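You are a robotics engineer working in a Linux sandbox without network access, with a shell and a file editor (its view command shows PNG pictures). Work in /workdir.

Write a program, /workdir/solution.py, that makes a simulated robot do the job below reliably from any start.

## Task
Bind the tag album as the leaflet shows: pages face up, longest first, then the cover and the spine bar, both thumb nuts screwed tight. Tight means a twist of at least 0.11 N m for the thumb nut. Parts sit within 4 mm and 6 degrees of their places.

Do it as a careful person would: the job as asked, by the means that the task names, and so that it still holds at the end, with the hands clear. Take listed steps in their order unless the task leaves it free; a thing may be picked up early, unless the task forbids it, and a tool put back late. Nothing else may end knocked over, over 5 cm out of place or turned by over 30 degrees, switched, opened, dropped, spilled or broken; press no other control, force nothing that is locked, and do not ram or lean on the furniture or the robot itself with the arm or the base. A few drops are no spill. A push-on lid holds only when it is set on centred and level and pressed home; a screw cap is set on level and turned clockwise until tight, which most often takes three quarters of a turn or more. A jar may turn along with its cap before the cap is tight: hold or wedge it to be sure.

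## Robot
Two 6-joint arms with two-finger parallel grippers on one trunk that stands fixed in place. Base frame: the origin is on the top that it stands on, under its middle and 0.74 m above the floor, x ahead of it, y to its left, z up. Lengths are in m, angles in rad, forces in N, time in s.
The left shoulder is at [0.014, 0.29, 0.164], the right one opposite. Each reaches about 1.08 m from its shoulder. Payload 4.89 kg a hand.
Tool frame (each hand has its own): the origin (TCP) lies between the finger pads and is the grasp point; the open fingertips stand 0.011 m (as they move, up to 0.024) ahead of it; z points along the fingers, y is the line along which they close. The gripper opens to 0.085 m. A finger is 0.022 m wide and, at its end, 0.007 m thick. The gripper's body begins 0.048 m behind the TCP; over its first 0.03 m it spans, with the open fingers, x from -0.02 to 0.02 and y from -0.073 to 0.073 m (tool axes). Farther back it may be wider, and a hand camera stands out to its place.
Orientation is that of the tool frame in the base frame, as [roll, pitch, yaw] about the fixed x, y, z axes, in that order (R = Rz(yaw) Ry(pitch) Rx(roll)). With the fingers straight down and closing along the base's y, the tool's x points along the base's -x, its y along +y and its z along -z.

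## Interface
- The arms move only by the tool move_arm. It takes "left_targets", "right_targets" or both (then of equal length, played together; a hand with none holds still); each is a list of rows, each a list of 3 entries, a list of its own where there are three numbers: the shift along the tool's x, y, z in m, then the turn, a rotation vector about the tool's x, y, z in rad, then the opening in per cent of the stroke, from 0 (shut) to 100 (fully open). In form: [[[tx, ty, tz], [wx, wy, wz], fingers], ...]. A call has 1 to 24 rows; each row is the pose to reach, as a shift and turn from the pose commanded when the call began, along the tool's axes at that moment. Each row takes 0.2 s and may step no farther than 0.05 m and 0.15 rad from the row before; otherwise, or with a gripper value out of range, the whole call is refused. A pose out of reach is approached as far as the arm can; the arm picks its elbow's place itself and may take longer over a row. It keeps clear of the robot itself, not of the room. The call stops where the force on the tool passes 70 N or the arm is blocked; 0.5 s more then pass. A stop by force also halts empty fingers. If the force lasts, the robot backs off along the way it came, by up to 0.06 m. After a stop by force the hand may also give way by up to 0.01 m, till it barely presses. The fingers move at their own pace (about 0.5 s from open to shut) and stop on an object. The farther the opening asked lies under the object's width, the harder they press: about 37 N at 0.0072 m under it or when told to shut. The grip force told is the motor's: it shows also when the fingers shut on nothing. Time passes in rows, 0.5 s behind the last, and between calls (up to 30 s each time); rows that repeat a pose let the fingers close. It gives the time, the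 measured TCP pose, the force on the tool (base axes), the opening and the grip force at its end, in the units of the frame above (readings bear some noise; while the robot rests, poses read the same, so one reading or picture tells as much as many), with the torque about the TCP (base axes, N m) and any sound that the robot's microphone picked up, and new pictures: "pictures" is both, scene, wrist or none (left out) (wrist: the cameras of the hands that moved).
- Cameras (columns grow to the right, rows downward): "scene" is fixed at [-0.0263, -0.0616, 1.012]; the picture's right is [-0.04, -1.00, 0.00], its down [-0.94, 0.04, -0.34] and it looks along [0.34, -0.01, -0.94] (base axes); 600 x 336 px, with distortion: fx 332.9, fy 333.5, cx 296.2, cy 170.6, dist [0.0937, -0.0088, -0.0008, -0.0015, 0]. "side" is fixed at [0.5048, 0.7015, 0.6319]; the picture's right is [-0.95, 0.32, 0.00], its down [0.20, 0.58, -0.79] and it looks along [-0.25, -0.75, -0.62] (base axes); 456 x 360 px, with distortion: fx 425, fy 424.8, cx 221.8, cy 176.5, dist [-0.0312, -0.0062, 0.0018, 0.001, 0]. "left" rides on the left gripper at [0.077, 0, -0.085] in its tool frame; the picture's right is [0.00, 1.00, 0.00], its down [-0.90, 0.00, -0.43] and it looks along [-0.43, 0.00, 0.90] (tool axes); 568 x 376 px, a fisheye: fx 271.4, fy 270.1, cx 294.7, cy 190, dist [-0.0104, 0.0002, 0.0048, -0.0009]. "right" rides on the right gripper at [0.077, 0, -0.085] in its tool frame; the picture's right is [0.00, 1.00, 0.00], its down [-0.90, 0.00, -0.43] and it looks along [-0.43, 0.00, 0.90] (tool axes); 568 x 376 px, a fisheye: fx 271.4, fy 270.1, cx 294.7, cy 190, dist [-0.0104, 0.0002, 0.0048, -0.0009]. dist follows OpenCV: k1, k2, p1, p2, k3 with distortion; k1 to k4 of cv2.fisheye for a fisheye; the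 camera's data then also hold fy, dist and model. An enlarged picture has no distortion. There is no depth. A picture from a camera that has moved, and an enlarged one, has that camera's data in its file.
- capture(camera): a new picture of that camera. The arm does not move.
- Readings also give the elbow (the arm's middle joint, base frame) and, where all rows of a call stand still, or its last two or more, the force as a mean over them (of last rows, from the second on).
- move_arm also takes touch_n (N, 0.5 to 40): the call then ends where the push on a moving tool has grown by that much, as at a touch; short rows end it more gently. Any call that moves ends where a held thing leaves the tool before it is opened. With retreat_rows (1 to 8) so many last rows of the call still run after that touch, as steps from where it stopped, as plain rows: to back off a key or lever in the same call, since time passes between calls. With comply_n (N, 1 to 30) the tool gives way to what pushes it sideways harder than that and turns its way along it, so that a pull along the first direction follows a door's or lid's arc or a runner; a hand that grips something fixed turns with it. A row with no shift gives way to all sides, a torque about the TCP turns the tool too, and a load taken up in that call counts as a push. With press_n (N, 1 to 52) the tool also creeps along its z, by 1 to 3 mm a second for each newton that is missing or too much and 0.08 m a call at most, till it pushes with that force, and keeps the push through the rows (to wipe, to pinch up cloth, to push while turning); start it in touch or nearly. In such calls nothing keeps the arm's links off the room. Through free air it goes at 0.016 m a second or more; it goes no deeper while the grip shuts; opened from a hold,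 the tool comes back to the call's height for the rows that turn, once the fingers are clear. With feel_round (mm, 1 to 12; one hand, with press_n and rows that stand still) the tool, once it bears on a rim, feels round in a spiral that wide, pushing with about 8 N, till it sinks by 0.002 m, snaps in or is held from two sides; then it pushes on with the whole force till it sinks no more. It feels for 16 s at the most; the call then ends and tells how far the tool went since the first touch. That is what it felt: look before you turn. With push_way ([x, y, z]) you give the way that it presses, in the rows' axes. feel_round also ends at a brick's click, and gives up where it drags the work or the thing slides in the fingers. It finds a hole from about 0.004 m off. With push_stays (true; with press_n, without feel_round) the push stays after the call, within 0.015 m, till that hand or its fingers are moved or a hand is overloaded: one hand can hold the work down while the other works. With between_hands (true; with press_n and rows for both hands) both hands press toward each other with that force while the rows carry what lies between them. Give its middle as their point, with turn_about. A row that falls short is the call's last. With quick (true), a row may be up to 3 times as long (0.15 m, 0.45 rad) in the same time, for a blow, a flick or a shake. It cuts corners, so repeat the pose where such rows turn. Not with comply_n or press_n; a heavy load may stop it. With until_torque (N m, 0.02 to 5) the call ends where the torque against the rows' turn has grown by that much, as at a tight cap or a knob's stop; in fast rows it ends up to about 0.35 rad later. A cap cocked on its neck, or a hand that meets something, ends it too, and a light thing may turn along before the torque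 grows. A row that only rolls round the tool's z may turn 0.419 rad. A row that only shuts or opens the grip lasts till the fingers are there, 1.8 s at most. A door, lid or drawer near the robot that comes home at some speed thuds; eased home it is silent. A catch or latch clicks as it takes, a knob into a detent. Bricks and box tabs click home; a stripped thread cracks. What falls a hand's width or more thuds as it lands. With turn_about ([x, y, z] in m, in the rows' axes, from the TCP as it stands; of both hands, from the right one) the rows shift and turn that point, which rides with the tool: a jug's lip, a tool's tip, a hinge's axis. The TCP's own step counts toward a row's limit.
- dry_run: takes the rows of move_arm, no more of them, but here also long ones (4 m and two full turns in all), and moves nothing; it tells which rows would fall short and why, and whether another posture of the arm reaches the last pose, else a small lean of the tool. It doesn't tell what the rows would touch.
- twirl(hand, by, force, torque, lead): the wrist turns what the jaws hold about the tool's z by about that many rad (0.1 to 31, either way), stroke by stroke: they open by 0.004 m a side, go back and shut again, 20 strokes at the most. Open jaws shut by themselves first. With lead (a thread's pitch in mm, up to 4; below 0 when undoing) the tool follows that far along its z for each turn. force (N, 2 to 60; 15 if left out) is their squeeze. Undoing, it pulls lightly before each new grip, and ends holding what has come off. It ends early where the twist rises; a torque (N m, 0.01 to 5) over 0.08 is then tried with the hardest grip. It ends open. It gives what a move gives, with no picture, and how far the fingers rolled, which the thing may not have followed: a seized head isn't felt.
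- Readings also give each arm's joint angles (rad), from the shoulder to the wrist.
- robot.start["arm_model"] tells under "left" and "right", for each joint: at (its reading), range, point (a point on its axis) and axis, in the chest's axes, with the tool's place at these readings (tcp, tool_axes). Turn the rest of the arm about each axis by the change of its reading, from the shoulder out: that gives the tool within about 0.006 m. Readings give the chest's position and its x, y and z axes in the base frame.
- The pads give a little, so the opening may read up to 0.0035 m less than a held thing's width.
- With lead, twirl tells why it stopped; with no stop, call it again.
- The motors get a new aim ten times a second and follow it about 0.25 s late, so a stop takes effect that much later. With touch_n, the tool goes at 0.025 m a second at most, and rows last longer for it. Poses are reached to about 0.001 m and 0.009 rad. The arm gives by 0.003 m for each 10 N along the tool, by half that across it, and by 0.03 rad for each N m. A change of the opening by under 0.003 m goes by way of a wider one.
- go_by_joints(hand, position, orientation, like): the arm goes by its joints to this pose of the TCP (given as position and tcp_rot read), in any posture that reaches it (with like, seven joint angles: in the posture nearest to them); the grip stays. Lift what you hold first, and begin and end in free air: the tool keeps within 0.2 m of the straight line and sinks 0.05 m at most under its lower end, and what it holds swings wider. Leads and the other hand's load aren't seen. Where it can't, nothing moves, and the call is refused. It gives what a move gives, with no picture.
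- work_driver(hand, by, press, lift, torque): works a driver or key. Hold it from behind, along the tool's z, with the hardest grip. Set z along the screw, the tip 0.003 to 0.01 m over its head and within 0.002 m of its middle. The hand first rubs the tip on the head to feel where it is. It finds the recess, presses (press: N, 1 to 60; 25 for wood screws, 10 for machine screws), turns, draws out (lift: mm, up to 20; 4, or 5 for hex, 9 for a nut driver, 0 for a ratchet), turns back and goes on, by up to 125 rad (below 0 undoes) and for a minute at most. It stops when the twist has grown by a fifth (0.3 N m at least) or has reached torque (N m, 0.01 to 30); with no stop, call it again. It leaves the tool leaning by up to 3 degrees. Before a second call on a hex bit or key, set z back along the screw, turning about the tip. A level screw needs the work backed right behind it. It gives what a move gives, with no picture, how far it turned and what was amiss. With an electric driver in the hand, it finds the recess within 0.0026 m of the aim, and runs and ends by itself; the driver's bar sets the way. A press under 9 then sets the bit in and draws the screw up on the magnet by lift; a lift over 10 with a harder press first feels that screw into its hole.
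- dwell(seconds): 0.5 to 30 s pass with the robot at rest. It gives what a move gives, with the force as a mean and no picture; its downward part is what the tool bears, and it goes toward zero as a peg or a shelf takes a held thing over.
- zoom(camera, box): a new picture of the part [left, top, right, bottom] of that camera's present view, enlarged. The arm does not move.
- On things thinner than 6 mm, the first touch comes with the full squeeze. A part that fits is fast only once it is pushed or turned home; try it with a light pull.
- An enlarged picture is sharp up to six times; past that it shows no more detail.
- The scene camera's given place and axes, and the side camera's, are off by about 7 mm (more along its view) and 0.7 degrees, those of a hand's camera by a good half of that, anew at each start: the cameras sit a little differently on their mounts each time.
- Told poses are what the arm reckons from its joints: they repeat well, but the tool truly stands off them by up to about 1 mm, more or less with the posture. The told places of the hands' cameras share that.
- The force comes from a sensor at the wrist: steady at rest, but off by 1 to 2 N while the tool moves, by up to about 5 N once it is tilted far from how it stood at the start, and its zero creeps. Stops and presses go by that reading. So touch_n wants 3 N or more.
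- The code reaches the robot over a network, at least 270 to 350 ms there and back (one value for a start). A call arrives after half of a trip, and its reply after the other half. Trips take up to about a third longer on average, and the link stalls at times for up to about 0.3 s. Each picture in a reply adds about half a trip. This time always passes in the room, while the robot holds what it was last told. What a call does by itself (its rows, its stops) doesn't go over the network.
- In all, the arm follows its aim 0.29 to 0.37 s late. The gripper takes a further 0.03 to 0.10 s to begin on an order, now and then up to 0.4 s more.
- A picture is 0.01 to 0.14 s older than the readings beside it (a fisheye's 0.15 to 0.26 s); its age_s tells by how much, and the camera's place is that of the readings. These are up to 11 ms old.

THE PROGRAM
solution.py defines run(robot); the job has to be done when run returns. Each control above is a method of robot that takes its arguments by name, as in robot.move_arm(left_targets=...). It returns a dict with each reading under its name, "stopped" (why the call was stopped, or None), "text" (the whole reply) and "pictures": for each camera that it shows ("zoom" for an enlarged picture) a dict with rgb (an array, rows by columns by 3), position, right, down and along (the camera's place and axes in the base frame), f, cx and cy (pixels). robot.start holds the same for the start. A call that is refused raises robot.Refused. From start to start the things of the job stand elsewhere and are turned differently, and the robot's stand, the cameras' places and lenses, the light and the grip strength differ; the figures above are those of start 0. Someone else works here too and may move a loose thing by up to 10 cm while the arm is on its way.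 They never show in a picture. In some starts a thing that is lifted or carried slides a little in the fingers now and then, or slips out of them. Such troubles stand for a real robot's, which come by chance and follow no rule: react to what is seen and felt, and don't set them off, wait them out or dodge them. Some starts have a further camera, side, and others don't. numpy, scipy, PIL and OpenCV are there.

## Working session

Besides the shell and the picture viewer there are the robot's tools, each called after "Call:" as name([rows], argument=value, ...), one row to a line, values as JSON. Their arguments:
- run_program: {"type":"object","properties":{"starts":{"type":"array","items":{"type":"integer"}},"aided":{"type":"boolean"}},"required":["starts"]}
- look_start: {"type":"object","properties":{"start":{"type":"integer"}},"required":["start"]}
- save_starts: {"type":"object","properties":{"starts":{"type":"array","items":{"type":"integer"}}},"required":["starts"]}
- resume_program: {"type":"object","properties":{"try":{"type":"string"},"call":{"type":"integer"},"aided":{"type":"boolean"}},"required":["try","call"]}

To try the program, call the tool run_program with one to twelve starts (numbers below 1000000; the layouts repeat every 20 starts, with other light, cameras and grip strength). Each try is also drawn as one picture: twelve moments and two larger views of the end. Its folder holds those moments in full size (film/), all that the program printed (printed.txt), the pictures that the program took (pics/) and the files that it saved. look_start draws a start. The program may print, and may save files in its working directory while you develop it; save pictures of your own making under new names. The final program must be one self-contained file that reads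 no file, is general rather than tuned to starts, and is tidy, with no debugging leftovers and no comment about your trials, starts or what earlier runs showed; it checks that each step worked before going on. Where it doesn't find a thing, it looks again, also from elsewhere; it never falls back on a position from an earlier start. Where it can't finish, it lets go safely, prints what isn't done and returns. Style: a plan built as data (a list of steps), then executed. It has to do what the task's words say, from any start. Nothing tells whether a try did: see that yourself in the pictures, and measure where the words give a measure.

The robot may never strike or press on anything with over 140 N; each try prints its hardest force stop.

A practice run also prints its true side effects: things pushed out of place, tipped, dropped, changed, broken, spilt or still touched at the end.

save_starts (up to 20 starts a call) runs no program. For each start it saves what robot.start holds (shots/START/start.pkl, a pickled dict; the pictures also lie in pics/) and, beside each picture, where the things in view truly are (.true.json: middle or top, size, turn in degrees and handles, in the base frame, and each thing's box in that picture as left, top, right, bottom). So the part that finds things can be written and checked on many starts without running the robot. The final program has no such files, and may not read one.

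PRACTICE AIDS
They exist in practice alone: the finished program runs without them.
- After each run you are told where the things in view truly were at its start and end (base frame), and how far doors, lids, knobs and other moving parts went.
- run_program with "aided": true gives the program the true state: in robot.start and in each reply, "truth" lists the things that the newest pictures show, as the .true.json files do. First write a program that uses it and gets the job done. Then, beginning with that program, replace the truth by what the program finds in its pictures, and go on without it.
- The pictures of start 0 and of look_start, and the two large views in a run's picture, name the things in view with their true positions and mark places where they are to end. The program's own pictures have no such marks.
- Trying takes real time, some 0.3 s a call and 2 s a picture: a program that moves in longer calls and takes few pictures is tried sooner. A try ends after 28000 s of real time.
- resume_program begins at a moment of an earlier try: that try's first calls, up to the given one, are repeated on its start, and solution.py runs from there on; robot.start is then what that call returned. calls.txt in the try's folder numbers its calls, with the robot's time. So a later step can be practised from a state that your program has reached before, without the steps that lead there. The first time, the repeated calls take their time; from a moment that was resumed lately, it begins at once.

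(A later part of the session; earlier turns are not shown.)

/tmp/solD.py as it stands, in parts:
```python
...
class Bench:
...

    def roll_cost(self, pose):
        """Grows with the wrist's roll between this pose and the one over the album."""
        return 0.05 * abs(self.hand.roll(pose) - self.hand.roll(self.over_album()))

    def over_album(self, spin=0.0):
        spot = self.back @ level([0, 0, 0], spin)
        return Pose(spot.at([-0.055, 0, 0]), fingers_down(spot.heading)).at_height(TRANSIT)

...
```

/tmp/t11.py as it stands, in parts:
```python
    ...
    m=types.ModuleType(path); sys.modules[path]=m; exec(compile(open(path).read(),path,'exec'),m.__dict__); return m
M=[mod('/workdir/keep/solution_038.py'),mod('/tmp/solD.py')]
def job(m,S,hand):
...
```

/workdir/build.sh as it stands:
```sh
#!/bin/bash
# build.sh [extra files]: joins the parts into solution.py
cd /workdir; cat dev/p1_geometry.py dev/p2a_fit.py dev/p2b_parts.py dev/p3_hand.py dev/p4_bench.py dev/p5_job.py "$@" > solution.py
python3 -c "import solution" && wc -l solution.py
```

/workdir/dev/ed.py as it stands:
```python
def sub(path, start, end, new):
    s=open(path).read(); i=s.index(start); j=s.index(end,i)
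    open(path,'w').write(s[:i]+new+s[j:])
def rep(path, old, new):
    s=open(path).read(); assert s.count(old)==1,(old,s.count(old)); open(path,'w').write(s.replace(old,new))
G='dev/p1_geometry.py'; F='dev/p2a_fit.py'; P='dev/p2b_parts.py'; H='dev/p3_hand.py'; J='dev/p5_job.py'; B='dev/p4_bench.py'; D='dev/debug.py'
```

View /tmp/m.png

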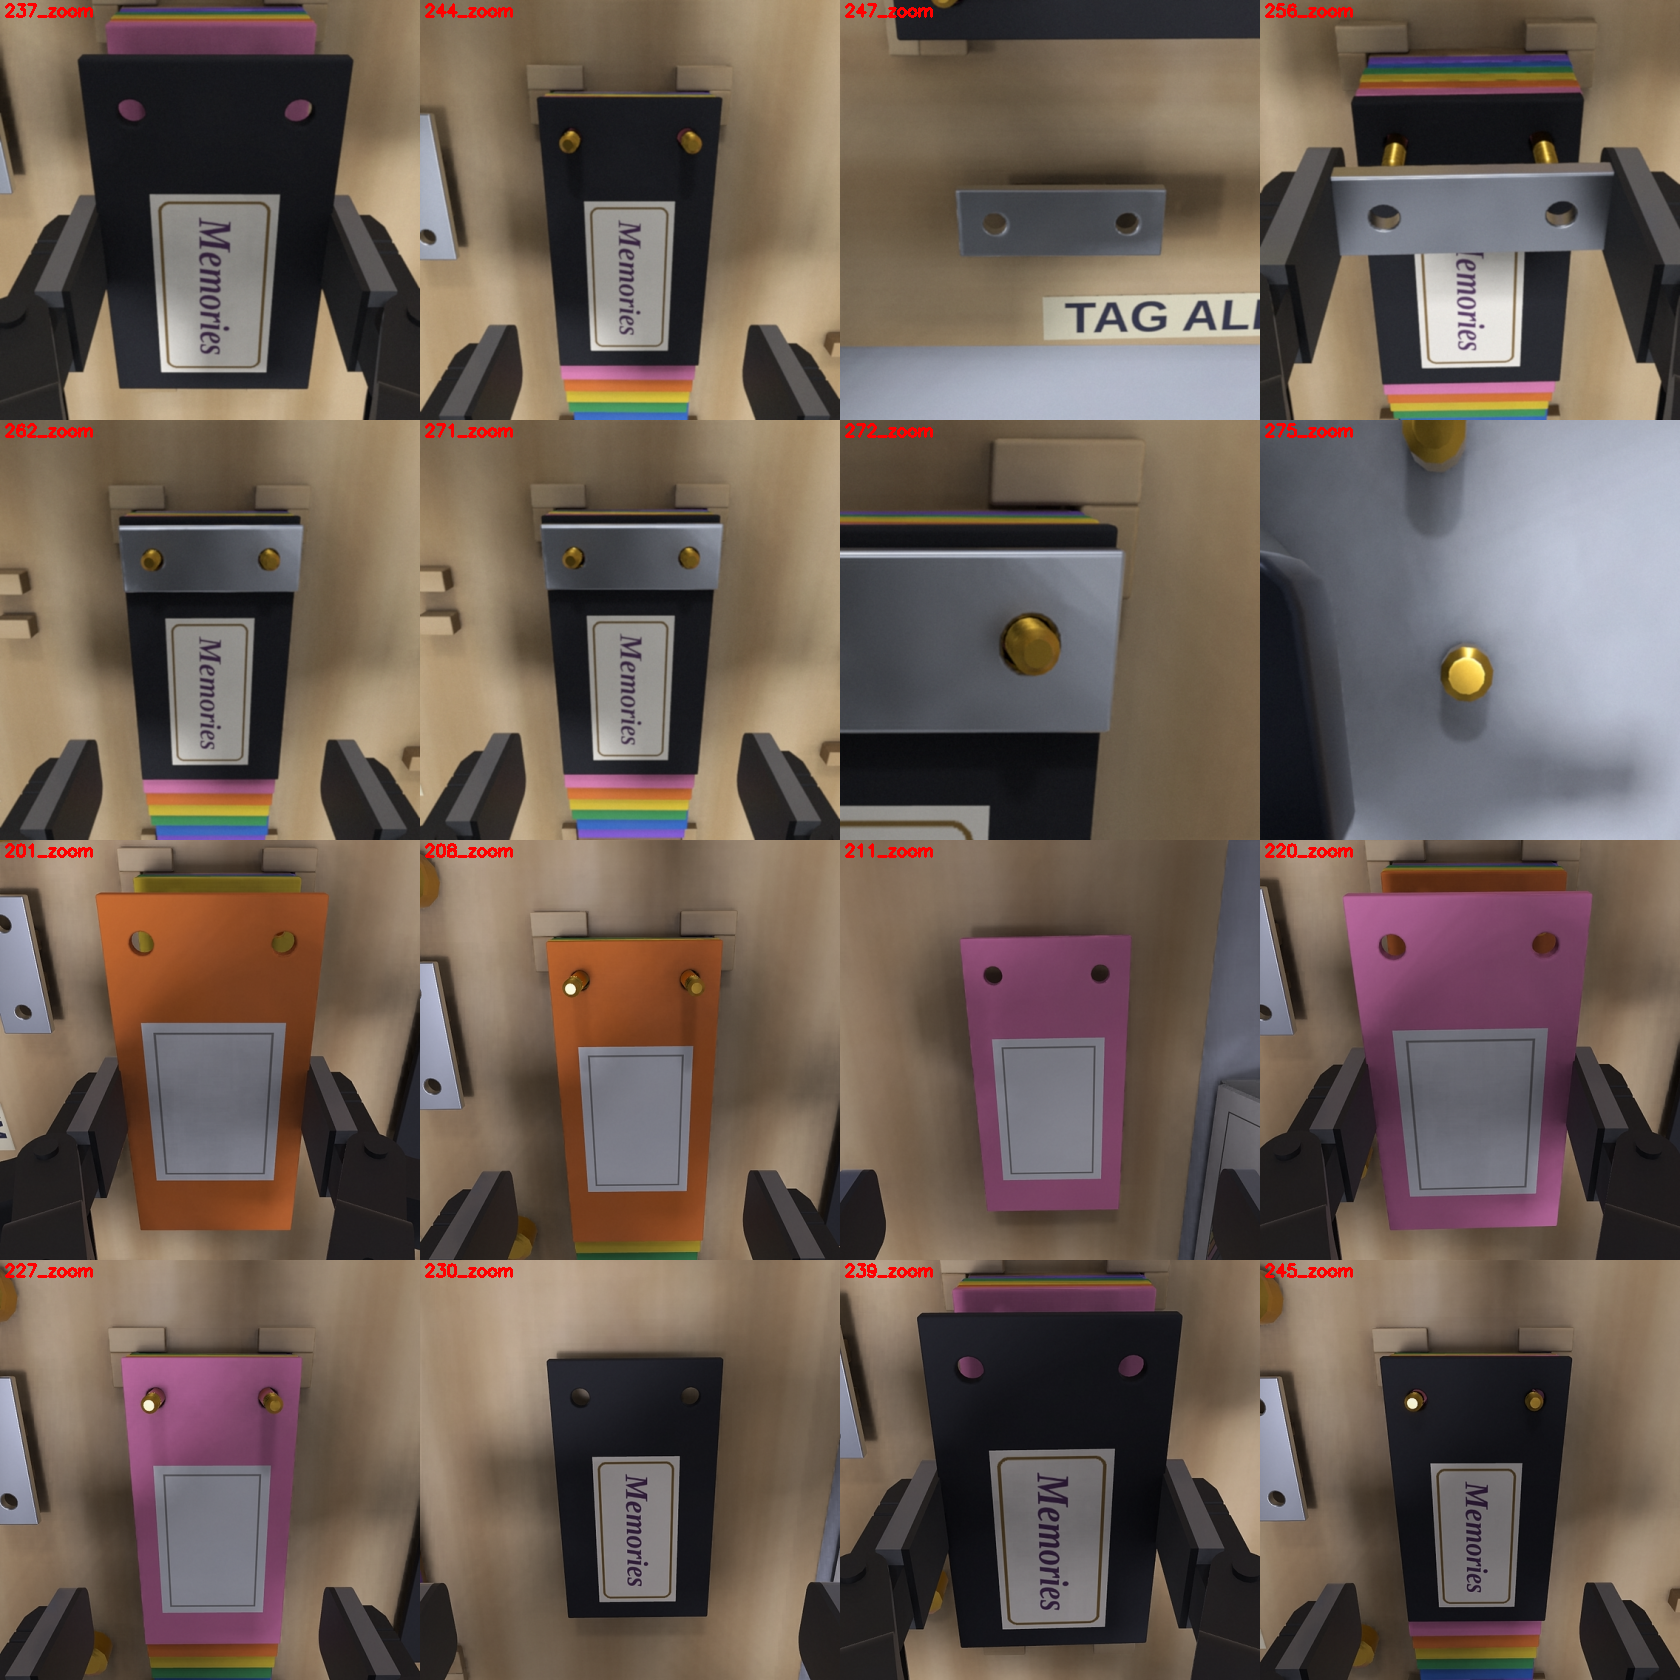

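```bash
cd /workdir && python3 - <<'EOF'
exec(open('dev/ed.py').read())
sub(B,'    def roll_cost(','    def over_album(','''    def roll_cost(self, pose):
        """Grows with the wrist's roll from the pose over the album, and a little toward the ends of its range."""
        roll = self.hand.roll(pose)
        return 0.05 * abs(roll - self.hand.roll(self.over_album())) + 0.01 * abs(roll - np.pi)

''')
EOF
./build.sh && awk 'length>120' solution.py; cp solution.py /tmp/solD.py; sed -i 's#keep/solution_038.py#keep/solution_041.py#' /tmp/t11.py; python3 /tmp/t11.py | awk '{print}' | cut -c1-140 | sort -u -k5 | head -30; mkdir -p keep/d10 && cp dev/p*.py keep/d10/ && cp solution.py keep/solution_042.py && md5sum solution.py; diff keep/solution_041.py solution.py
```

```text
1669 solution.py
0.37 [(180, 180, False), (0, 180, False)] [(180, 180, False), (180, 180, False)]
0.376 [(165, 180, False), (15, 180, False)] [(165, 180, False), (165, 180, False)]
0.4 [(150, 180, False), (150, 180, False)] [(150, 180, False), (150, 180, False)]
0.364 [(180, 140, False), (180, 140, False)] [(180, 140, False), (180, 140, False)]
0.382 [(150, 180, False), (30, 180, False)] [(150, 180, False), (150, 180, False)]
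0.388 [(90, 180, False), (90, 180, False)] [(90, 180, False), (90, 180, False)]
036_start10010 [0.182  0.1752 0.0082] 0 [(0, 160, False), None] 
036_start10010 [0.182  0.1752 0.0082] 120 [(165, 155, False), None] 
036_start10010 [0.182  0.1752 0.0082] 180 [(180, 155, False), None] 
036_start10015 [0.1322 0.1765 0.0089] 240 [(-150, 155, False), None] 
036_start10010 [0.182  0.1752 0.0082] 240 [(-165, 155, False), None] 
036_start10010 [0.182  0.1752 0.0082] 300 [(165, 155, False), None] 
036_start10015 [0.1322 0.1765 0.0089] 60 [(-150, 155, False), None] 
036_start10010 [0.182  0.1752 0.0082] 60 [(-165, 155, False), None] 
036_start10375 [0.1325 0.177  0.009 ] 0 [(0, 160, False), None] 
036_start10375 [0.1325 0.177  0.009 ] 120 [(165, 155, False), None] 
036_start10375 [0.1325 0.177  0.009 ] 180 [(180, 155, False), None] 
036_start10375 [0.1325 0.177  0.009 ] 240 [(-165, 155, False), None] 
036_start10375 [0.1325 0.177  0.009 ] 300 [(165, 155, False), None] 
036_start10375 [0.1325 0.177  0.009 ] 60 [(-165, 155, False), None] 
1f80ad8fdd65b878968280a03e17691a  solution.py
923,924c923,925
<         """Grows with the wrist's roll between this pose and the one over the album."""
<         return 0.05 * abs(self.hand.roll(pose) - self.hand.roll(self.over_album()))
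---
>         """Grows with the wrist's roll from the pose over the album, and a little toward the ends of its range."""
>         roll = self.hand.roll(pose)
>         return 0.05 * abs(roll - self.hand.roll(self.over_album())) + 0.01 * abs(roll - np.pi)
```

Call:
run_program(starts=[15017,15137,15200,15301,15402,15504,15605,15707,15808,15909,16015,16103])

```text
start 15017: the program ran to its end; ended at 949 s after 441 calls; force stops 0; side effects: none; picture: runs/042_start15017/film.png
truly, at the start (base frame, m): album page middle [0.255, -0.22, 0.019], turned -90.0 degrees; album page middle [0.355, 0.21, 0.019], turned -90.0 degrees; album page middle [0.455, -0.22, 0.019], turned -90.0 degrees; album page middle [0.255, 0.21, 0.019], turned -90.0 degrees; album page middle [0.355, -0.22, 0.019], turned -90.0 degrees; album page middle [0.455, 0.21, 0.019], turned -90.0 degrees; album cover middle [0.44, -0.005, 0.019], turned -90.0 degrees; spine bar middle [0.245, 0.045, 0.019], turned 0.0 degrees; thumb nut middle [0.096, -0.005, 0.007], turned -20.0 degrees; thumb nut middle [0.087, 0.062, 0.007], turned -108.0 degrees; tag album leaflet middle [0.62, -0.005, 0.133], turned -90.0 degrees; tag album board middle [0.355, -0.005, 0.009], turned -90.0 degrees; album back middle [0.325, -0.005, 0.031], turned -90.0 degrees; green paper pad middle [0.635, -0.35, 0.008], turned -89.0 degrees; orange paper pad middle [0.635, -0.52, 0.013], turned -89.0 degrees; white paper pad middle [0.635, 0.34, 0.015], turned -91.0 degrees
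truly, at the end (base frame, m): album page middle [0.324, 0.001, 0.016], turned -90.0 degrees; album page middle [0.324, 0.006, 0.02], turned -90.0 degrees; album page middle [0.324, 0.011, 0.024], turned -90.0 degrees; album page middle [0.325, 0.016, 0.028], turned -90.0 degrees; album page middle [0.324, 0.021, 0.032], turned -90.0 degrees; album page middle [0.325, 0.026, 0.036], turned -90.0 degrees; album cover middle [0.324, 0.031, 0.04], turned -90.0 degrees; spine bar middle [0.325, 0.069, 0.044], turned -90.0 degrees; thumb nut middle [0.342, 0.069, 0.053], turned -98.0 degrees; thumb nut middle [0.306, 0.069, 0.053], turned 144.0 degrees; tag album board middle [0.355, -0.005, 0.009], turned -90.0 degrees; album back middle [0.324, -0.004, 0.031], turned -90.0 degrees; tag album leaflet middle [0.62, -0.005, 0.133], turned -90.0 degrees; green paper pad middle [0.635, -0.35, 0.008], turned -89.0 degrees
done: make room for one hand to work
done: calibrate the right hand's camera
done: find the parts
done: measure the back with the right hand
done: calibrate the left hand's camera
done: measure the back with the left hand
done: put page 1 on the posts
done: put page 2 on the posts
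done: put page 3 on the posts
done: put page 4 on the posts
done: put page 5 on the posts
done: put page 6 on the posts
done: put the cover on
done: put the spine bar on
done: screw the first nut tight
done: screw the second nut tight
done: check the first nut again
done: take the hand away

start 15137: the program ran to its end; ended at 919 s after 431 calls; force stops 0; side effects: none; picture: runs/042_start15137/film.png
truly, at the start (base frame, m): album page middle [0.255, -0.22, 0.019], turned -90.0 degrees; album page middle [0.355, 0.21, 0.019], turned -90.0 degrees; album page middle [0.455, -0.22, 0.019], turned -90.0 degrees; album page middle [0.255, 0.21, 0.019], turned -90.0 degrees; album page middle [0.355, -0.22, 0.019], turned -90.0 degrees; album page middle [0.455, 0.21, 0.019], turned -90.0 degrees; album cover middle [0.44, -0.005, 0.019], turned -90.0 degrees; spine bar middle [0.245, 0.045, 0.019], turned 0.0 degrees; thumb nut middle [0.096, -0.005, 0.007], turned -20.0 degrees; thumb nut middle [0.087, 0.062, 0.007], turned -108.0 degrees; tag album leaflet middle [0.62, -0.005, 0.133], turned -90.0 degrees; green paper pad middle [0.635, -0.35, 0.008], turned -90.0 degrees; orange paper pad middle [0.635, -0.52, 0.013], turned -89.0 degrees; tag album board middle [0.355, -0.005, 0.009], turned -90.0 degrees; album back middle [0.325, -0.005, 0.031], turned -90.0 degrees
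truly, at the end (base frame, m): album page middle [0.326, -0.001, 0.016], turned -90.0 degrees; album page middle [0.325, 0.004, 0.02], turned -90.0 degrees; album page middle [0.325, 0.01, 0.024], turned -90.0 degrees; album page middle [0.325, 0.015, 0.028], turned -90.0 degrees; album page middle [0.324, 0.02, 0.032], turned -91.0 degrees; album page middle [0.325, 0.025, 0.036], turned -91.0 degrees; album cover middle [0.325, 0.029, 0.04], turned -90.0 degrees; spine bar middle [0.325, 0.067, 0.044], turned -90.0 degrees; thumb nut middle [0.344, 0.068, 0.053], turned -104.0 degrees; thumb nut middle [0.308, 0.068, 0.053], turned 149.0 degrees; album back middle [0.325, -0.005, 0.031], turned -90.0 degrees; tag album board middle [0.355, -0.005, 0.009], turned -90.0 degrees; tag album leaflet middle [0.62, -0.005, 0.133], turned -90.0 degrees; green paper pad middle [0.635, -0.35, 0.008], turned -90.0 degrees
done: make room for one hand to work
done: calibrate the right hand's camera
done: find the parts
done: measure the back with the right hand
done: calibrate the left hand's camera
done: measure the back with the left hand
done: put page 1 on the posts
done: put page 2 on the posts
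done: put page 3 on the posts
done: put page 4 on the posts
done: put page 5 on the posts
done: put page 6 on the posts
done: put the cover on
done: put the spine bar on
done: screw the first nut tight
done: screw the second nut tight
done: check the first nut again
done: take the hand away

start 15200: the program ran to its end; ended at 755 s after 399 calls; force stops 0; side effects: none; picture: runs/042_start15200/film.png
truly, at the start (base frame, m): album page middle [0.205, -0.17, 0.019], turned -90.0 degrees; album page middle [0.305, 0.26, 0.019], turned -90.0 degrees; album page middle [0.405, -0.17, 0.019], turned -90.0 degrees; album page middle [0.205, 0.26, 0.019], turned -90.0 degrees; album page middle [0.305, -0.17, 0.019], turned -90.0 degrees; album page middle [0.405, 0.26, 0.019], turned -90.0 degrees; album cover middle [0.39, 0.045, 0.019], turned -90.0 degrees; spine bar middle [0.195, 0.095, 0.019], turned 0.0 degrees; thumb nut middle [0.057, 0.08, 0.007], turned 95.0 degrees; thumb nut middle [0.221, -0.05, 0.015], turned 7.0 degrees; tag album leaflet middle [0.57, 0.045, 0.133], turned -90.0 degrees; orange paper pad middle [0.585, -0.47, 0.013], turned -89.0 degrees; green paper pad middle [0.585, -0.3, 0.008], turned -90.0 degrees; tag album board middle [0.305, 0.045, 0.009], turned -90.0 degrees; album back middle [0.275, 0.045, 0.031], turned -90.0 degrees; white paper pad middle [0.585, 0.39, 0.015], turned -91.0 degrees
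truly, at the end (base frame, m): album page middle [0.276, 0.05, 0.016], turned -90.0 degrees; album page middle [0.275, 0.055, 0.02], turned -90.0 degrees; album page middle [0.276, 0.061, 0.024], turned -90.0 degrees; album page middle [0.276, 0.066, 0.028], turned -90.0 degrees; album page middle [0.276, 0.07, 0.032], turned -90.0 degrees; album page middle [0.277, 0.076, 0.036], turned -89.0 degrees; album cover middle [0.276, 0.08, 0.04], turned -89.0 degrees; spine bar middle [0.275, 0.118, 0.044], turned -89.0 degrees; thumb nut middle [0.12, 0.143, 0.007], turned 100.0 degrees; thumb nut middle [0.294, 0.118, 0.053], turned 4.0 degrees; album back middle [0.275, 0.045, 0.031], turned -90.0 degrees; tag album board middle [0.305, 0.045, 0.009], turned -90.0 degrees
room for one hand to work
done: calibrate the right hand's camera
done: find the parts
done: measure the back with the right hand
done: calibrate the left hand's camera
done: measure the back with the left hand
done: put page 1 on the posts
done: put page 2 on the posts
done: put page 3 on the posts
done: put page 4 on the posts
done: put page 5 on the posts
done: put page 6 on the posts
done: put the cover on
done: put the spine bar on
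done: screw the first nut tight
trouble (screw the second nut tight): the nut is no longer where it was
trouble (screw the second nut tight): the right hand did not get to [0.09  0.128 0.095]: out of reach
trouble (screw the second nut tight): the right hand did not get to [0.09  0.128 0.095]: out of reach
trouble (screw the second nut tight): the right hand did not get to [0.09  0.127 0.095]: out of reach
trouble (screw the second nut tight): the right hand did not get to [0.09  0.127 0.095]: out of reach
trouble (screw the second nut tight): the right hand did not get to [0.09  0.127 0.095]: out of reach
trouble (screw the second nut tight): the right hand did not get to [0.09  0.127 0.095]: out of reach
trouble (screw the second nut tight): the right hand did not get to [0.09  0.127 0.095]: out of reach
trouble (screw the second nut tight): the right hand did not get to [0.09  0.127 0.095]: out of reach
trouble (screw the second nut tight): the right hand did not get to [0.09  0.127 0.095]: out of reach
NOT DONE: screw the second nut tight; check the first nut again; take the hand away
done: let go
trouble (take the hand away): the right hand did not get to [0.09  0.127 0.095]: out of reach
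trouble (take the hand away): the right hand did not get to [0.09  0.127 0.095]: out of reach
trouble (take the hand away): the right hand did not get to [0.09  0.127 0.095]: out of reach
trouble (take the hand away): the right hand did not get to [0.09  0.127 0.095]: out of reach
trouble (take the hand away): the right hand did not get to [0.09  0.127 0.095]: out of reach
trouble (take the hand away): the right hand did not get to [0.09  0.127 0.095]: out of reach
trouble (take the hand away): the right hand did not get to [0.09  0.127 0.095]: out of reach
trouble (take the hand away): the right hand did not get to [0.09  0.127 0.095]: out of reach
trouble (take the hand away): the right hand did not get to [0.09  0.127 0.095]: out of reach
trouble (take the hand away): the right hand did not get to [0.09  0.127 0.095]: out of reach

start 15301: the program ran to its end; ended at 840 s after 361 calls; force stops 0; side effects: none; picture: runs/042_start15301/film.png
truly, at the start (base frame, m): album page middle [0.255, -0.12, 0.019], turned -90.0 degrees; album page middle [0.355, 0.31, 0.019], turned -90.0 degrees; album page middle [0.455, -0.12, 0.019], turned -90.0 degrees; album page middle [0.255, 0.31, 0.019], turned -90.0 degrees; album page middle [0.355, -0.12, 0.019], turned -90.0 degrees; album page middle [0.455, 0.31, 0.019], turned -90.0 degrees; album cover middle [0.44, 0.095, 0.019], turned -90.0 degrees; spine bar middle [0.245, 0.145, 0.019], turned 0.0 degrees; thumb nut middle [0.134, -0.035, 0.007], turned 129.0 degrees; thumb nut middle [0.161, -0.108, 0.007], turned -83.0 degrees; tag album leaflet middle [0.62, 0.095, 0.133], turned -90.0 degrees; green paper pad middle [0.635, -0.25, 0.008], turned -90.0 degrees; orange paper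 pad middle [0.635, -0.42, 0.013], turned -89.0 degrees; tag album board middle [0.355, 0.095, 0.009], turned -90.0 degrees; album back middle [0.325, 0.095, 0.031], turned -90.0 degrees
truly, at the end (base frame, m): album page middle [0.326, 0.1, 0.016], turned -90.0 degrees; album page middle [0.325, 0.104, 0.02], turned -90.0 degrees; album page middle [0.325, 0.11, 0.024], turned -90.0 degrees; album page middle [0.326, 0.115, 0.028], turned -90.0 degrees; album page middle [0.325, 0.12, 0.032], turned -90.0 degrees; album page middle [0.325, 0.125, 0.036], turned -90.0 degrees; album cover middle [0.325, 0.129, 0.04], turned -90.0 degrees; spine bar middle [0.326, 0.167, 0.044], turned -90.0 degrees; thumb nut middle [0.344, 0.167, 0.053], turned -133.0 degrees; thumb nut middle [0.308, 0.168, 0.053], turned -76.0 degrees; green paper pad middle [0.635, -0.25, 0.008], turned -90.0 degrees; tag album board middle [0.355, 0.095, 0.009], turned -90.0 degrees; album back middle [0.325, 0.095, 0.031], turned -90.0 degrees; tag album leaflet middle [0.62, 0.095, 0.133], turned -90.0 degrees; orange paper pad middle [0.635, -0.42, 0.013], turned -89.0 degrees
done: make room for one hand to work
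done: calibrate the right hand's camera
done: find the parts
done: measure the back with the right hand
done: calibrate the left hand's camera
done: measure the back with the left hand
done: put page 1 on the posts
done: put page 2 on the posts
done: put page 3 on the posts
done: put page 4 on the posts
done: put page 5 on the posts
done: put page 6 on the posts
done: put the cover on
done: put the spine bar on
done: screw the first nut tight
done: screw the second nut tight
done: check the first nut again
done: take the hand away

start 15402: the program ran to its end; ended at 869 s after 379 calls; force stops 0; side effects: none; picture: runs/042_start15402/film.png
truly, at the start (base frame, m): album page middle [0.255, -0.17, 0.019], turned -90.0 degrees; album page middle [0.355, 0.26, 0.019], turned -90.0 degrees; album page middle [0.455, -0.17, 0.019], turned -90.0 degrees; album page middle [0.255, 0.26, 0.019], turned -90.0 degrees; album page middle [0.355, -0.17, 0.019], turned -90.0 degrees; album page middle [0.455, 0.26, 0.019], turned -90.0 degrees; album cover middle [0.44, 0.045, 0.019], turned -90.0 degrees; spine bar middle [0.245, 0.095, 0.019], turned 0.0 degrees; thumb nut middle [0.263, -0.052, 0.015], turned 60.0 degrees; thumb nut middle [0.23, 0.148, 0.015], turned 175.0 degrees; tag album leaflet middle [0.62, 0.045, 0.133], turned -90.0 degrees; green paper pad middle [0.635, -0.3, 0.008], turned -89.0 degrees; orange paper pad middle [0.635, -0.47, 0.013], turned -89.0 degrees; tag album board middle [0.355, 0.045, 0.009], turned -90.0 degrees; album back middle [0.325, 0.045, 0.031], turned -90.0 degrees; white paper pad middle [0.635, 0.39, 0.015], turned -91.0 degrees
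truly, at the end (base frame, m): album page middle [0.326, 0.051, 0.016], turned -90.0 degrees; album page middle [0.325, 0.056, 0.02], turned -90.0 degrees; album page middle [0.326, 0.061, 0.024], turned -90.0 degrees; album page middle [0.326, 0.065, 0.028], turned -90.0 degrees; album page middle [0.326, 0.071, 0.032], turned -90.0 degrees; album page middle [0.326, 0.075, 0.036], turned -90.0 degrees; album cover middle [0.326, 0.081, 0.04], turned -90.0 degrees; spine bar middle [0.326, 0.118, 0.044], turned -90.0 degrees; thumb nut middle [0.343, 0.118, 0.053], turned 42.0 degrees; thumb nut middle [0.307, 0.118, 0.053], turned 142.0 degrees; tag album board middle [0.355, 0.045, 0.009], turned -90.0 degrees; album back middle [0.325, 0.045, 0.031], turned -90.0 degrees; green paper pad middle [0.635, -0.3, 0.008], turned -89.0 degrees; tag album leaflet middle [0.62, 0.045, 0.133], turned -90.0 degrees
done: make room for one hand to work
done: calibrate the right hand's camera
done: find the parts
done: measure the back with the right hand
done: calibrate the left hand's camera
done: measure the back with the left hand
done: put page 1 on the posts
done: put page 2 on the posts
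done: put page 3 on the posts
done: put page 4 on the posts
done: put page 5 on the posts
done: put page 6 on the posts
done: put the cover on
done: put the spine bar on
done: screw the first nut tight
done: screw the second nut tight
done: check the first nut again
done: take the hand away

start 15504: the program ran to its end; ended at 878 s after 381 calls; force stops 0; side effects: none; picture: runs/042_start15504/film.png
truly, at the start (base frame, m): album page middle [0.255, -0.12, 0.019], turned -90.0 degrees; album page middle [0.355, 0.31, 0.019], turned -90.0 degrees; album page middle [0.455, -0.12, 0.019], turned -90.0 degrees; album page middle [0.255, 0.31, 0.019], turned -90.0 degrees; album page middle [0.355, -0.12, 0.019], turned -90.0 degrees; album page middle [0.455, 0.31, 0.019], turned -90.0 degrees; album cover middle [0.44, 0.095, 0.019], turned -90.0 degrees; spine bar middle [0.245, 0.145, 0.019], turned 0.0 degrees; thumb nut middle [0.146, 0.087, 0.007], turned -102.0 degrees; thumb nut middle [0.213, 0.053, 0.015], turned 6.0 degrees; green paper pad middle [0.635, -0.25, 0.008], turned -90.0 degrees; tag album leaflet middle [0.62, 0.095, 0.133], turned -90.0 degrees; orange paper pad middle [0.635, -0.42, 0.013], turned -89.0 degrees; white paper pad middle [0.635, 0.44, 0.015], turned -91.0 degrees; tag album board middle [0.355, 0.095, 0.009], turned -90.0 degrees; album back middle [0.325, 0.095, 0.031], turned -90.0 degrees
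truly, at the end (base frame, m): album page middle [0.326, 0.1, 0.016], turned -89.0 degrees; album page middle [0.327, 0.105, 0.02], turned -89.0 degrees; album page middle [0.327, 0.11, 0.024], turned -89.0 degrees; album page middle [0.327, 0.114, 0.028], turned -89.0 degrees; album page middle [0.327, 0.12, 0.032], turned -89.0 degrees; album page middle [0.327, 0.125, 0.036], turned -89.0 degrees; album cover middle [0.327, 0.13, 0.04], turned -89.0 degrees; spine bar middle [0.326, 0.168, 0.044], turned -89.0 degrees; thumb nut middle [0.308, 0.168, 0.053], turned -140.0 degrees; thumb nut middle [0.344, 0.168, 0.053], turned -19.0 degrees; green paper pad middle [0.635, -0.25, 0.008], turned -90.0 degrees; tag album board middle [0.355, 0.095, 0.009], turned -90.0 degrees; album back middle [0.325, 0.095, 0.031], turned -90.0 degrees; tag album leaflet middle [0.62, 0.095, 0.133], turned -90.0 degrees; orange paper pad middle [0.635, -0.42, 0.013], turned -89.0 degrees
done: make room for one hand to work
done: calibrate the right hand's camera
done: find the parts
done: measure the back with the right hand
done: calibrate the left hand's camera
done: measure the back with the left hand
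done: put page 1 on the posts
done: put page 2 on the posts
done: put page 3 on the posts
done: put page 4 on the posts
done: put page 5 on the posts
done: put page 6 on the posts
done: put the cover on
done: put the spine bar on
done: screw the first nut tight
done: screw the second nut tight
done: check the first nut again
done: take the hand away

start 15605: the program ran to its end; ended at 1048 s after 458 calls; force stops 0; side effects: none; picture: runs/042_start15605/film.png
truly, at the start (base frame, m): album page middle [0.255, -0.12, 0.019], turned -90.0 degrees; album page middle [0.355, 0.31, 0.019], turned -90.0 degrees; album page middle [0.455, -0.12, 0.019], turned -90.0 degrees; album page middle [0.255, 0.31, 0.019], turned -90.0 degrees; album page middle [0.355, -0.12, 0.019], turned -90.0 degrees; album page middle [0.455, 0.31, 0.019], turned -90.0 degrees; album cover middle [0.44, 0.095, 0.019], turned -90.0 degrees; spine bar middle [0.245, 0.145, 0.019], turned 0.0 degrees; thumb nut middle [0.171, -0.082, 0.007], turned 146.0 degrees; thumb nut middle [0.388, 0.004, 0.015], turned 62.0 degrees; tag album leaflet middle [0.62, 0.095, 0.133], turned -90.0 degrees; orange paper pad middle [0.635, -0.42, 0.013], turned -89.0 degrees; green paper pad middle [0.635, -0.25, 0.008], turned -89.0 degrees; tag album board middle [0.355, 0.095, 0.009], turned -90.0 degrees; album back middle [0.325, 0.095, 0.031], turned -90.0 degrees; white paper pad middle [0.635, 0.44, 0.015], turned -91.0 degrees
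truly, at the end (base frame, m): album page middle [0.324, 0.1, 0.016], turned -90.0 degrees; album page middle [0.325, 0.105, 0.02], turned -90.0 degrees; album page middle [0.324, 0.109, 0.024], turned -90.0 degrees; album page middle [0.324, 0.114, 0.028], turned -90.0 degrees; album page middle [0.324, 0.119, 0.032], turned -90.0 degrees; album page middle [0.324, 0.124, 0.036], turned -90.0 degrees; album cover middle [0.324, 0.129, 0.04], turned -91.0 degrees; spine bar middle [0.324, 0.167, 0.044], turned -90.0 degrees; thumb nut middle [0.307, 0.167, 0.053], turned -157.0 degrees; thumb nut middle [0.343, 0.167, 0.053], turned 44.0 degrees; green paper pad middle [0.635, -0.25, 0.008], turned -89.0 degrees; tag album board middle [0.355, 0.095, 0.009], turned -90.0 degrees; album back middle [0.324, 0.094, 0.031], turned -90.0 degrees; tag album leaflet middle [0.62, 0.095, 0.133], turned -90.0 degrees; orange paper pad middle [0.635, -0.42, 0.013], turned -89.0 degrees
done: make room for one hand to work
done: calibrate the right hand's camera
done: find the parts
done: measure the back with the right hand
done: calibrate the left hand's camera
done: measure the back with the left hand
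done: put page 1 on the posts
done: put page 2 on the posts
done: put page 3 on the posts
done: put page 4 on the posts
done: put page 5 on the posts
done: put page 6 on the posts
done: put the cover on
done: put the spine bar on
done: screw the first nut tight
done: screw the second nut tight
done: check the first nut again
done: take the hand away

start 15707: the program ran to its end; ended at 838 s after 369 calls; force stops 0; side effects: none; picture: runs/042_start15707/film.png
truly, at the start (base frame, m): album page middle [0.255, -0.12, 0.019], turned -90.0 degrees; album page middle [0.355, 0.31, 0.019], turned -90.0 degrees; album page middle [0.455, -0.12, 0.019], turned -90.0 degrees; album page middle [0.255, 0.31, 0.019], turned -90.0 degrees; album page middle [0.355, -0.12, 0.019], turned -90.0 degrees; album page middle [0.455, 0.31, 0.019], turned -90.0 degrees; album cover middle [0.44, 0.095, 0.019], turned -90.0 degrees; spine bar middle [0.245, 0.145, 0.019], turned 0.0 degrees; thumb nut middle [0.165, -0.098, 0.007], turned -172.0 degrees; thumb nut middle [0.368, -0.018, 0.015], turned 1.0 degrees; tag album leaflet middle [0.62, 0.095, 0.133], turned -90.0 degrees; orange paper pad middle [0.635, -0.42, 0.013], turned -89.0 degrees; green paper pad middle [0.635, -0.25, 0.008], turned -89.0 degrees; tag album board middle [0.355, 0.095, 0.009], turned -90.0 degrees; album back middle [0.325, 0.095, 0.031], turned -90.0 degrees; white paper pad middle [0.635, 0.44, 0.015], turned -91.0 degrees
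truly, at the end (base frame, m): album page middle [0.325, 0.1, 0.016], turned -90.0 degrees; album page middle [0.324, 0.105, 0.02], turned -90.0 degrees; album page middle [0.324, 0.11, 0.024], turned -90.0 degrees; album page middle [0.325, 0.115, 0.028], turned -90.0 degrees; album page middle [0.325, 0.12, 0.032], turned -90.0 degrees; album page middle [0.324, 0.125, 0.036], turned -90.0 degrees; album cover middle [0.324, 0.13, 0.04], turned -90.0 degrees; spine bar middle [0.324, 0.167, 0.044], turned -90.0 degrees; thumb nut middle [0.306, 0.168, 0.053], turned -160.0 degrees; thumb nut middle [0.342, 0.168, 0.053], turned -35.0 degrees; green paper pad middle [0.635, -0.25, 0.008], turned -89.0 degrees; tag album board middle [0.355, 0.095, 0.009], turned -90.0 degrees; album back middle [0.324, 0.095, 0.031], turned -90.0 degrees; tag album leaflet middle [0.62, 0.095, 0.133], turned -90.0 degrees; orange paper pad middle [0.635, -0.42, 0.013], turned -89.0 degrees
done: make room for one hand to work
done: calibrate the right hand's camera
done: find the parts
done: measure the back with the right hand
done: calibrate the left hand's camera
done: measure the back with the left hand
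done: put page 1 on the posts
done: put page 2 on the posts
done: put page 3 on the posts
done: put page 4 on the posts
done: put page 5 on the posts
done: put page 6 on the posts
done: put the cover on
done: put the spine bar on
done: screw the first nut tight
done: screw the second nut tight
done: check the first nut again
done: take the hand away

start 15808: the program ran to its end; ended at 809 s after 354 calls; force stops 0; side effects: none; picture: runs/042_start15808/film.png
truly, at the start (base frame, m): album page middle [0.255, -0.12, 0.019], turned -90.0 degrees; album page middle [0.355, 0.31, 0.019], turned -90.0 degrees; album page middle [0.455, -0.12, 0.019], turned -90.0 degrees; album page middle [0.255, 0.31, 0.019], turned -90.0 degrees; album page middle [0.355, -0.12, 0.019], turned -90.0 degrees; album page middle [0.455, 0.31, 0.019], turned -90.0 degrees; album cover middle [0.44, 0.095, 0.019], turned -90.0 degrees; spine bar middle [0.245, 0.145, 0.019], turned 0.0 degrees; thumb nut middle [0.124, 0.032, 0.007], turned -7.0 degrees; thumb nut middle [0.226, 0.091, 0.015], turned -8.0 degrees; tag album leaflet middle [0.62, 0.095, 0.133], turned -90.0 degrees; green paper pad middle [0.635, -0.25, 0.008], turned -89.0 degrees; orange paper pad middle [0.635, -0.42, 0.013], turned -89.0 degrees; tag album board middle [0.355, 0.095, 0.009], turned -90.0 degrees; album back middle [0.325, 0.095, 0.031], turned -90.0 degrees
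truly, at the end (base frame, m): album page middle [0.326, 0.101, 0.016], turned -90.0 degrees; album page middle [0.326, 0.106, 0.02], turned -90.0 degrees; album page middle [0.325, 0.111, 0.024], turned -90.0 degrees; album page middle [0.326, 0.116, 0.028], turned -90.0 degrees; album page middle [0.326, 0.121, 0.032], turned -90.0 degrees; album page middle [0.326, 0.126, 0.036], turned -90.0 degrees; album cover middle [0.325, 0.131, 0.04], turned -90.0 degrees; spine bar middle [0.325, 0.168, 0.044], turned -90.0 degrees; thumb nut middle [0.308, 0.169, 0.053], turned 56.0 degrees; thumb nut middle [0.344, 0.169, 0.053], turned -44.0 degrees; green paper pad middle [0.635, -0.25, 0.008], turned -89.0 degrees; tag album board middle [0.355, 0.095, 0.009], turned -90.0 degrees; album back middle [0.325, 0.096, 0.031], turned -90.0 degrees; tag album leaflet middle [0.62, 0.095, 0.133], turned -90.0 degrees; orange paper pad middle [0.635, -0.42, 0.013], turned -89.0 degrees
done: make room for one hand to work
done: calibrate the right hand's camera
done: find the parts
done: measure the back with the right hand
done: calibrate the left hand's camera
done: measure the back with the left hand
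done: put page 1 on the posts
done: put page 2 on the posts
done: put page 3 on the posts
done: put page 4 on the posts
done: put page 5 on the posts
done: put page 6 on the posts
done: put the cover on
done: put the spine bar on
done: screw the first nut tight
done: screw the second nut tight
done: check the first nut again
done: take the hand away

start 15909: the program ran to its end; ended at 973 s after 422 calls; force stops 0; side effects: none; picture: runs/042_start15909/film.png
truly, at the start (base frame, m): album page middle [0.205, -0.17, 0.019], turned -90.0 degrees; album page middle [0.305, 0.26, 0.019], turned -90.0 degrees; album page middle [0.405, -0.17, 0.019], turned -90.0 degrees; album page middle [0.205, 0.26, 0.019], turned -90.0 degrees; album page middle [0.305, -0.17, 0.019], turned -90.0 degrees; album page middle [0.405, 0.26, 0.019], turned -90.0 degrees; album cover middle [0.39, 0.045, 0.019], turned -90.0 degrees; spine bar middle [0.195, 0.095, 0.019], turned 0.0 degrees; thumb nut middle [0.248, 0.166, 0.015], turned -37.0 degrees; thumb nut middle [0.089, 0.009, 0.007], turned -154.0 degrees; tag album leaflet middle [0.572, 0.029, 0.133], turned -90.0 degrees; green paper pad middle [0.585, -0.3, 0.008], turned -89.0 degrees; orange paper pad middle [0.585, -0.47, 0.013], turned -89.0 degrees; white paper pad middle [0.585, 0.39, 0.015], turned -91.0 degrees; tag album board middle [0.305, 0.045, 0.009], turned -90.0 degrees; album back middle [0.275, 0.045, 0.031], turned -90.0 degrees
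truly, at the end (base frame, m): album page middle [0.275, 0.049, 0.016], turned -90.0 degrees; album page middle [0.274, 0.054, 0.02], turned -91.0 degrees; album page middle [0.274, 0.059, 0.024], turned -91.0 degrees; album page middle [0.275, 0.064, 0.028], turned -90.0 degrees; album page middle [0.274, 0.069, 0.032], turned -91.0 degrees; album page middle [0.275, 0.074, 0.036], turned -91.0 degrees; album cover middle [0.275, 0.079, 0.04], turned -91.0 degrees; spine bar middle [0.275, 0.117, 0.044], turned -90.0 degrees; thumb nut middle [0.293, 0.117, 0.053], turned -59.0 degrees; thumb nut middle [0.257, 0.117, 0.053], turned -170.0 degrees; tag album leaflet middle [0.572, 0.029, 0.133], turned -90.0 degrees; green paper pad middle [0.585, -0.3, 0.008], turned -89.0 degrees; tag album board middle [0.305, 0.044, 0.009], turned -90.0 degrees; album back middle [0.275, 0.044, 0.031], turned -90.0 degrees; orange paper pad middle [0.585, -0.47, 0.013], turned -89.0 degrees
done: make room for one hand to work
done: calibrate the right hand's camera
done: find the parts
done: measure the back with the right hand
done: calibrate the left hand's camera
done: measure the back with the left hand
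done: put page 1 on the posts
done: put page 2 on the posts
done: put page 3 on the posts
done: put page 4 on the posts
done: put page 5 on the posts
done: put page 6 on the posts
done: put the cover on
done: put the spine bar on
done: screw the first nut tight
trouble (screw the second nut tight): the nut is no longer where it was
done: screw the second nut tight
done: check the first nut again
done: take the hand away

start 16015: the program ran to its end; ended at 851 s after 429 calls; force stops 0; side effects: none; picture: runs/042_start16015/film.png
truly, at the start (base frame, m): album page middle [0.205, -0.12, 0.019], turned -90.0 degrees; album page middle [0.305, 0.31, 0.019], turned -90.0 degrees; album page middle [0.405, -0.12, 0.019], turned -90.0 degrees; album page middle [0.205, 0.31, 0.019], turned -90.0 degrees; album page middle [0.305, -0.12, 0.019], turned -90.0 degrees; album page middle [0.405, 0.31, 0.019], turned -90.0 degrees; album cover middle [0.39, 0.095, 0.019], turned -90.0 degrees; spine bar middle [0.195, 0.145, 0.019], turned 0.0 degrees; thumb nut middle [0.131, 0.177, 0.009], turned -131.0 degrees; thumb nut middle [0.095, 0.105, 0.007], turned 31.0 degrees; tag album leaflet middle [0.57, 0.095, 0.133], turned -90.0 degrees; green paper pad middle [0.585, -0.25, 0.008], turned -90.0 degrees; white paper pad middle [0.585, 0.44, 0.015], turned -91.0 degrees; orange paper pad middle [0.585, -0.42, 0.013], turned -89.0 degrees; tag album board middle [0.305, 0.095, 0.009], turned -90.0 degrees; album back middle [0.275, 0.095, 0.031], turned -90.0 degrees
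truly, at the end (base frame, m): album page middle [0.276, 0.1, 0.016], turned -90.0 degrees; album page middle [0.275, 0.106, 0.02], turned -90.0 degrees; album page middle [0.275, 0.111, 0.024], turned -90.0 degrees; album page middle [0.276, 0.116, 0.028], turned -90.0 degrees; album page middle [0.276, 0.12, 0.032], turned -90.0 degrees; album page middle [0.275, 0.126, 0.036], turned -90.0 degrees; album cover middle [0.276, 0.131, 0.04], turned -90.0 degrees; spine bar middle [0.275, 0.168, 0.044], turned -90.0 degrees; thumb nut middle [0.294, 0.168, 0.053], turned 44.0 degrees; thumb nut middle [0.258, 0.168, 0.053], turned -3.0 degrees; green paper pad middle [0.585, -0.25, 0.008], turned -90.0 degrees; tag album leaflet middle [0.57, 0.095, 0.133], turned -90.0 degrees; orange paper pad middle [0.585, -0.42, 0.013], turned -89.0 degrees; tag album board middle [0.305, 0.095, 0.009], turned -90.0 degrees; album back middle [0.275, 0.095, 0.031], turned -90.0 degrees
done: make room for one hand to work
done: calibrate the right hand's camera
done: find the parts
done: measure the back with the right hand
done: calibrate the left hand's camera
done: measure the back with the left hand
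done: put page 1 on the posts
done: put page 2 on the posts
done: put page 3 on the posts
done: put page 4 on the posts
done: put page 5 on the posts
done: put page 6 on the posts
done: put the cover on
done: put the spine bar on
done: screw the first nut tight
done: screw the second nut tight
done: check the first nut again
done: take the hand away

start 16103: the program ran to its end; ended at 819 s after 364 calls; force stops 0; side effects: none; picture: runs/042_start16103/film.png
truly, at the start (base frame, m): album page middle [0.255, -0.12, 0.019], turned -90.0 degrees; album page middle [0.355, 0.31, 0.019], turned -90.0 degrees; album page middle [0.455, -0.12, 0.019], turned -90.0 degrees; album page middle [0.255, 0.31, 0.019], turned -90.0 degrees; album page middle [0.355, -0.12, 0.019], turned -90.0 degrees; album page middle [0.455, 0.31, 0.019], turned -90.0 degrees; album cover middle [0.44, 0.095, 0.019], turned -90.0 degrees; spine bar middle [0.245, 0.145, 0.019], turned 0.0 degrees; thumb nut middle [0.382, 0.074, 0.015], turned -52.0 degrees; thumb nut middle [0.166, 0.039, 0.007], turned 175.0 degrees; green paper pad middle [0.635, -0.25, 0.008], turned -90.0 degrees; tag album leaflet middle [0.62, 0.095, 0.133], turned -90.0 degrees; orange paper pad middle [0.635, -0.42, 0.013], turned -89.0 degrees; tag album board middle [0.355, 0.095, 0.009], turned -90.0 degrees; album back middle [0.325, 0.095, 0.031], turned -90.0 degrees; white paper pad middle [0.635, 0.44, 0.015], turned -91.0 degrees
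truly, at the end (base frame, m): album page middle [0.326, 0.101, 0.016], turned -89.0 degrees; album page middle [0.325, 0.105, 0.02], turned -90.0 degrees; album page middle [0.325, 0.11, 0.024], turned -90.0 degrees; album page middle [0.325, 0.116, 0.028], turned -90.0 degrees; album page middle [0.326, 0.121, 0.032], turned -90.0 degrees; album page middle [0.325, 0.125, 0.036], turned -90.0 degrees; album cover middle [0.325, 0.131, 0.04], turned -90.0 degrees; spine bar middle [0.325, 0.169, 0.044], turned -90.0 degrees; thumb nut middle [0.343, 0.169, 0.053], turned -128.0 degrees; thumb nut middle [0.307, 0.169, 0.053], turned 131.0 degrees; green paper pad middle [0.635, -0.25, 0.008], turned -90.0 degrees; tag album board middle [0.355, 0.095, 0.009], turned -90.0 degrees; album back middle [0.325, 0.096, 0.031], turned -90.0 degrees; tag album leaflet middle [0.62, 0.095, 0.133], turned -90.0 degrees; orange paper pad middle [0.635, -0.42, 0.013], turned -89.0 degrees
done: make room for one hand to work
done: calibrate the right hand's camera
done: find the parts
done: measure the back with the right hand
done: calibrate the left hand's camera
done: measure the back with the left hand
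done: put page 1 on the posts
done: put page 2 on the posts
done: put page 3 on the posts
done: put page 4 on the posts
done: put page 5 on the posts
done: put page 6 on the posts
done: put the cover on
done: put the spine bar on
done: screw the first nut tight
done: screw the second nut tight
done: check the first nut again
done: take the hand away
```

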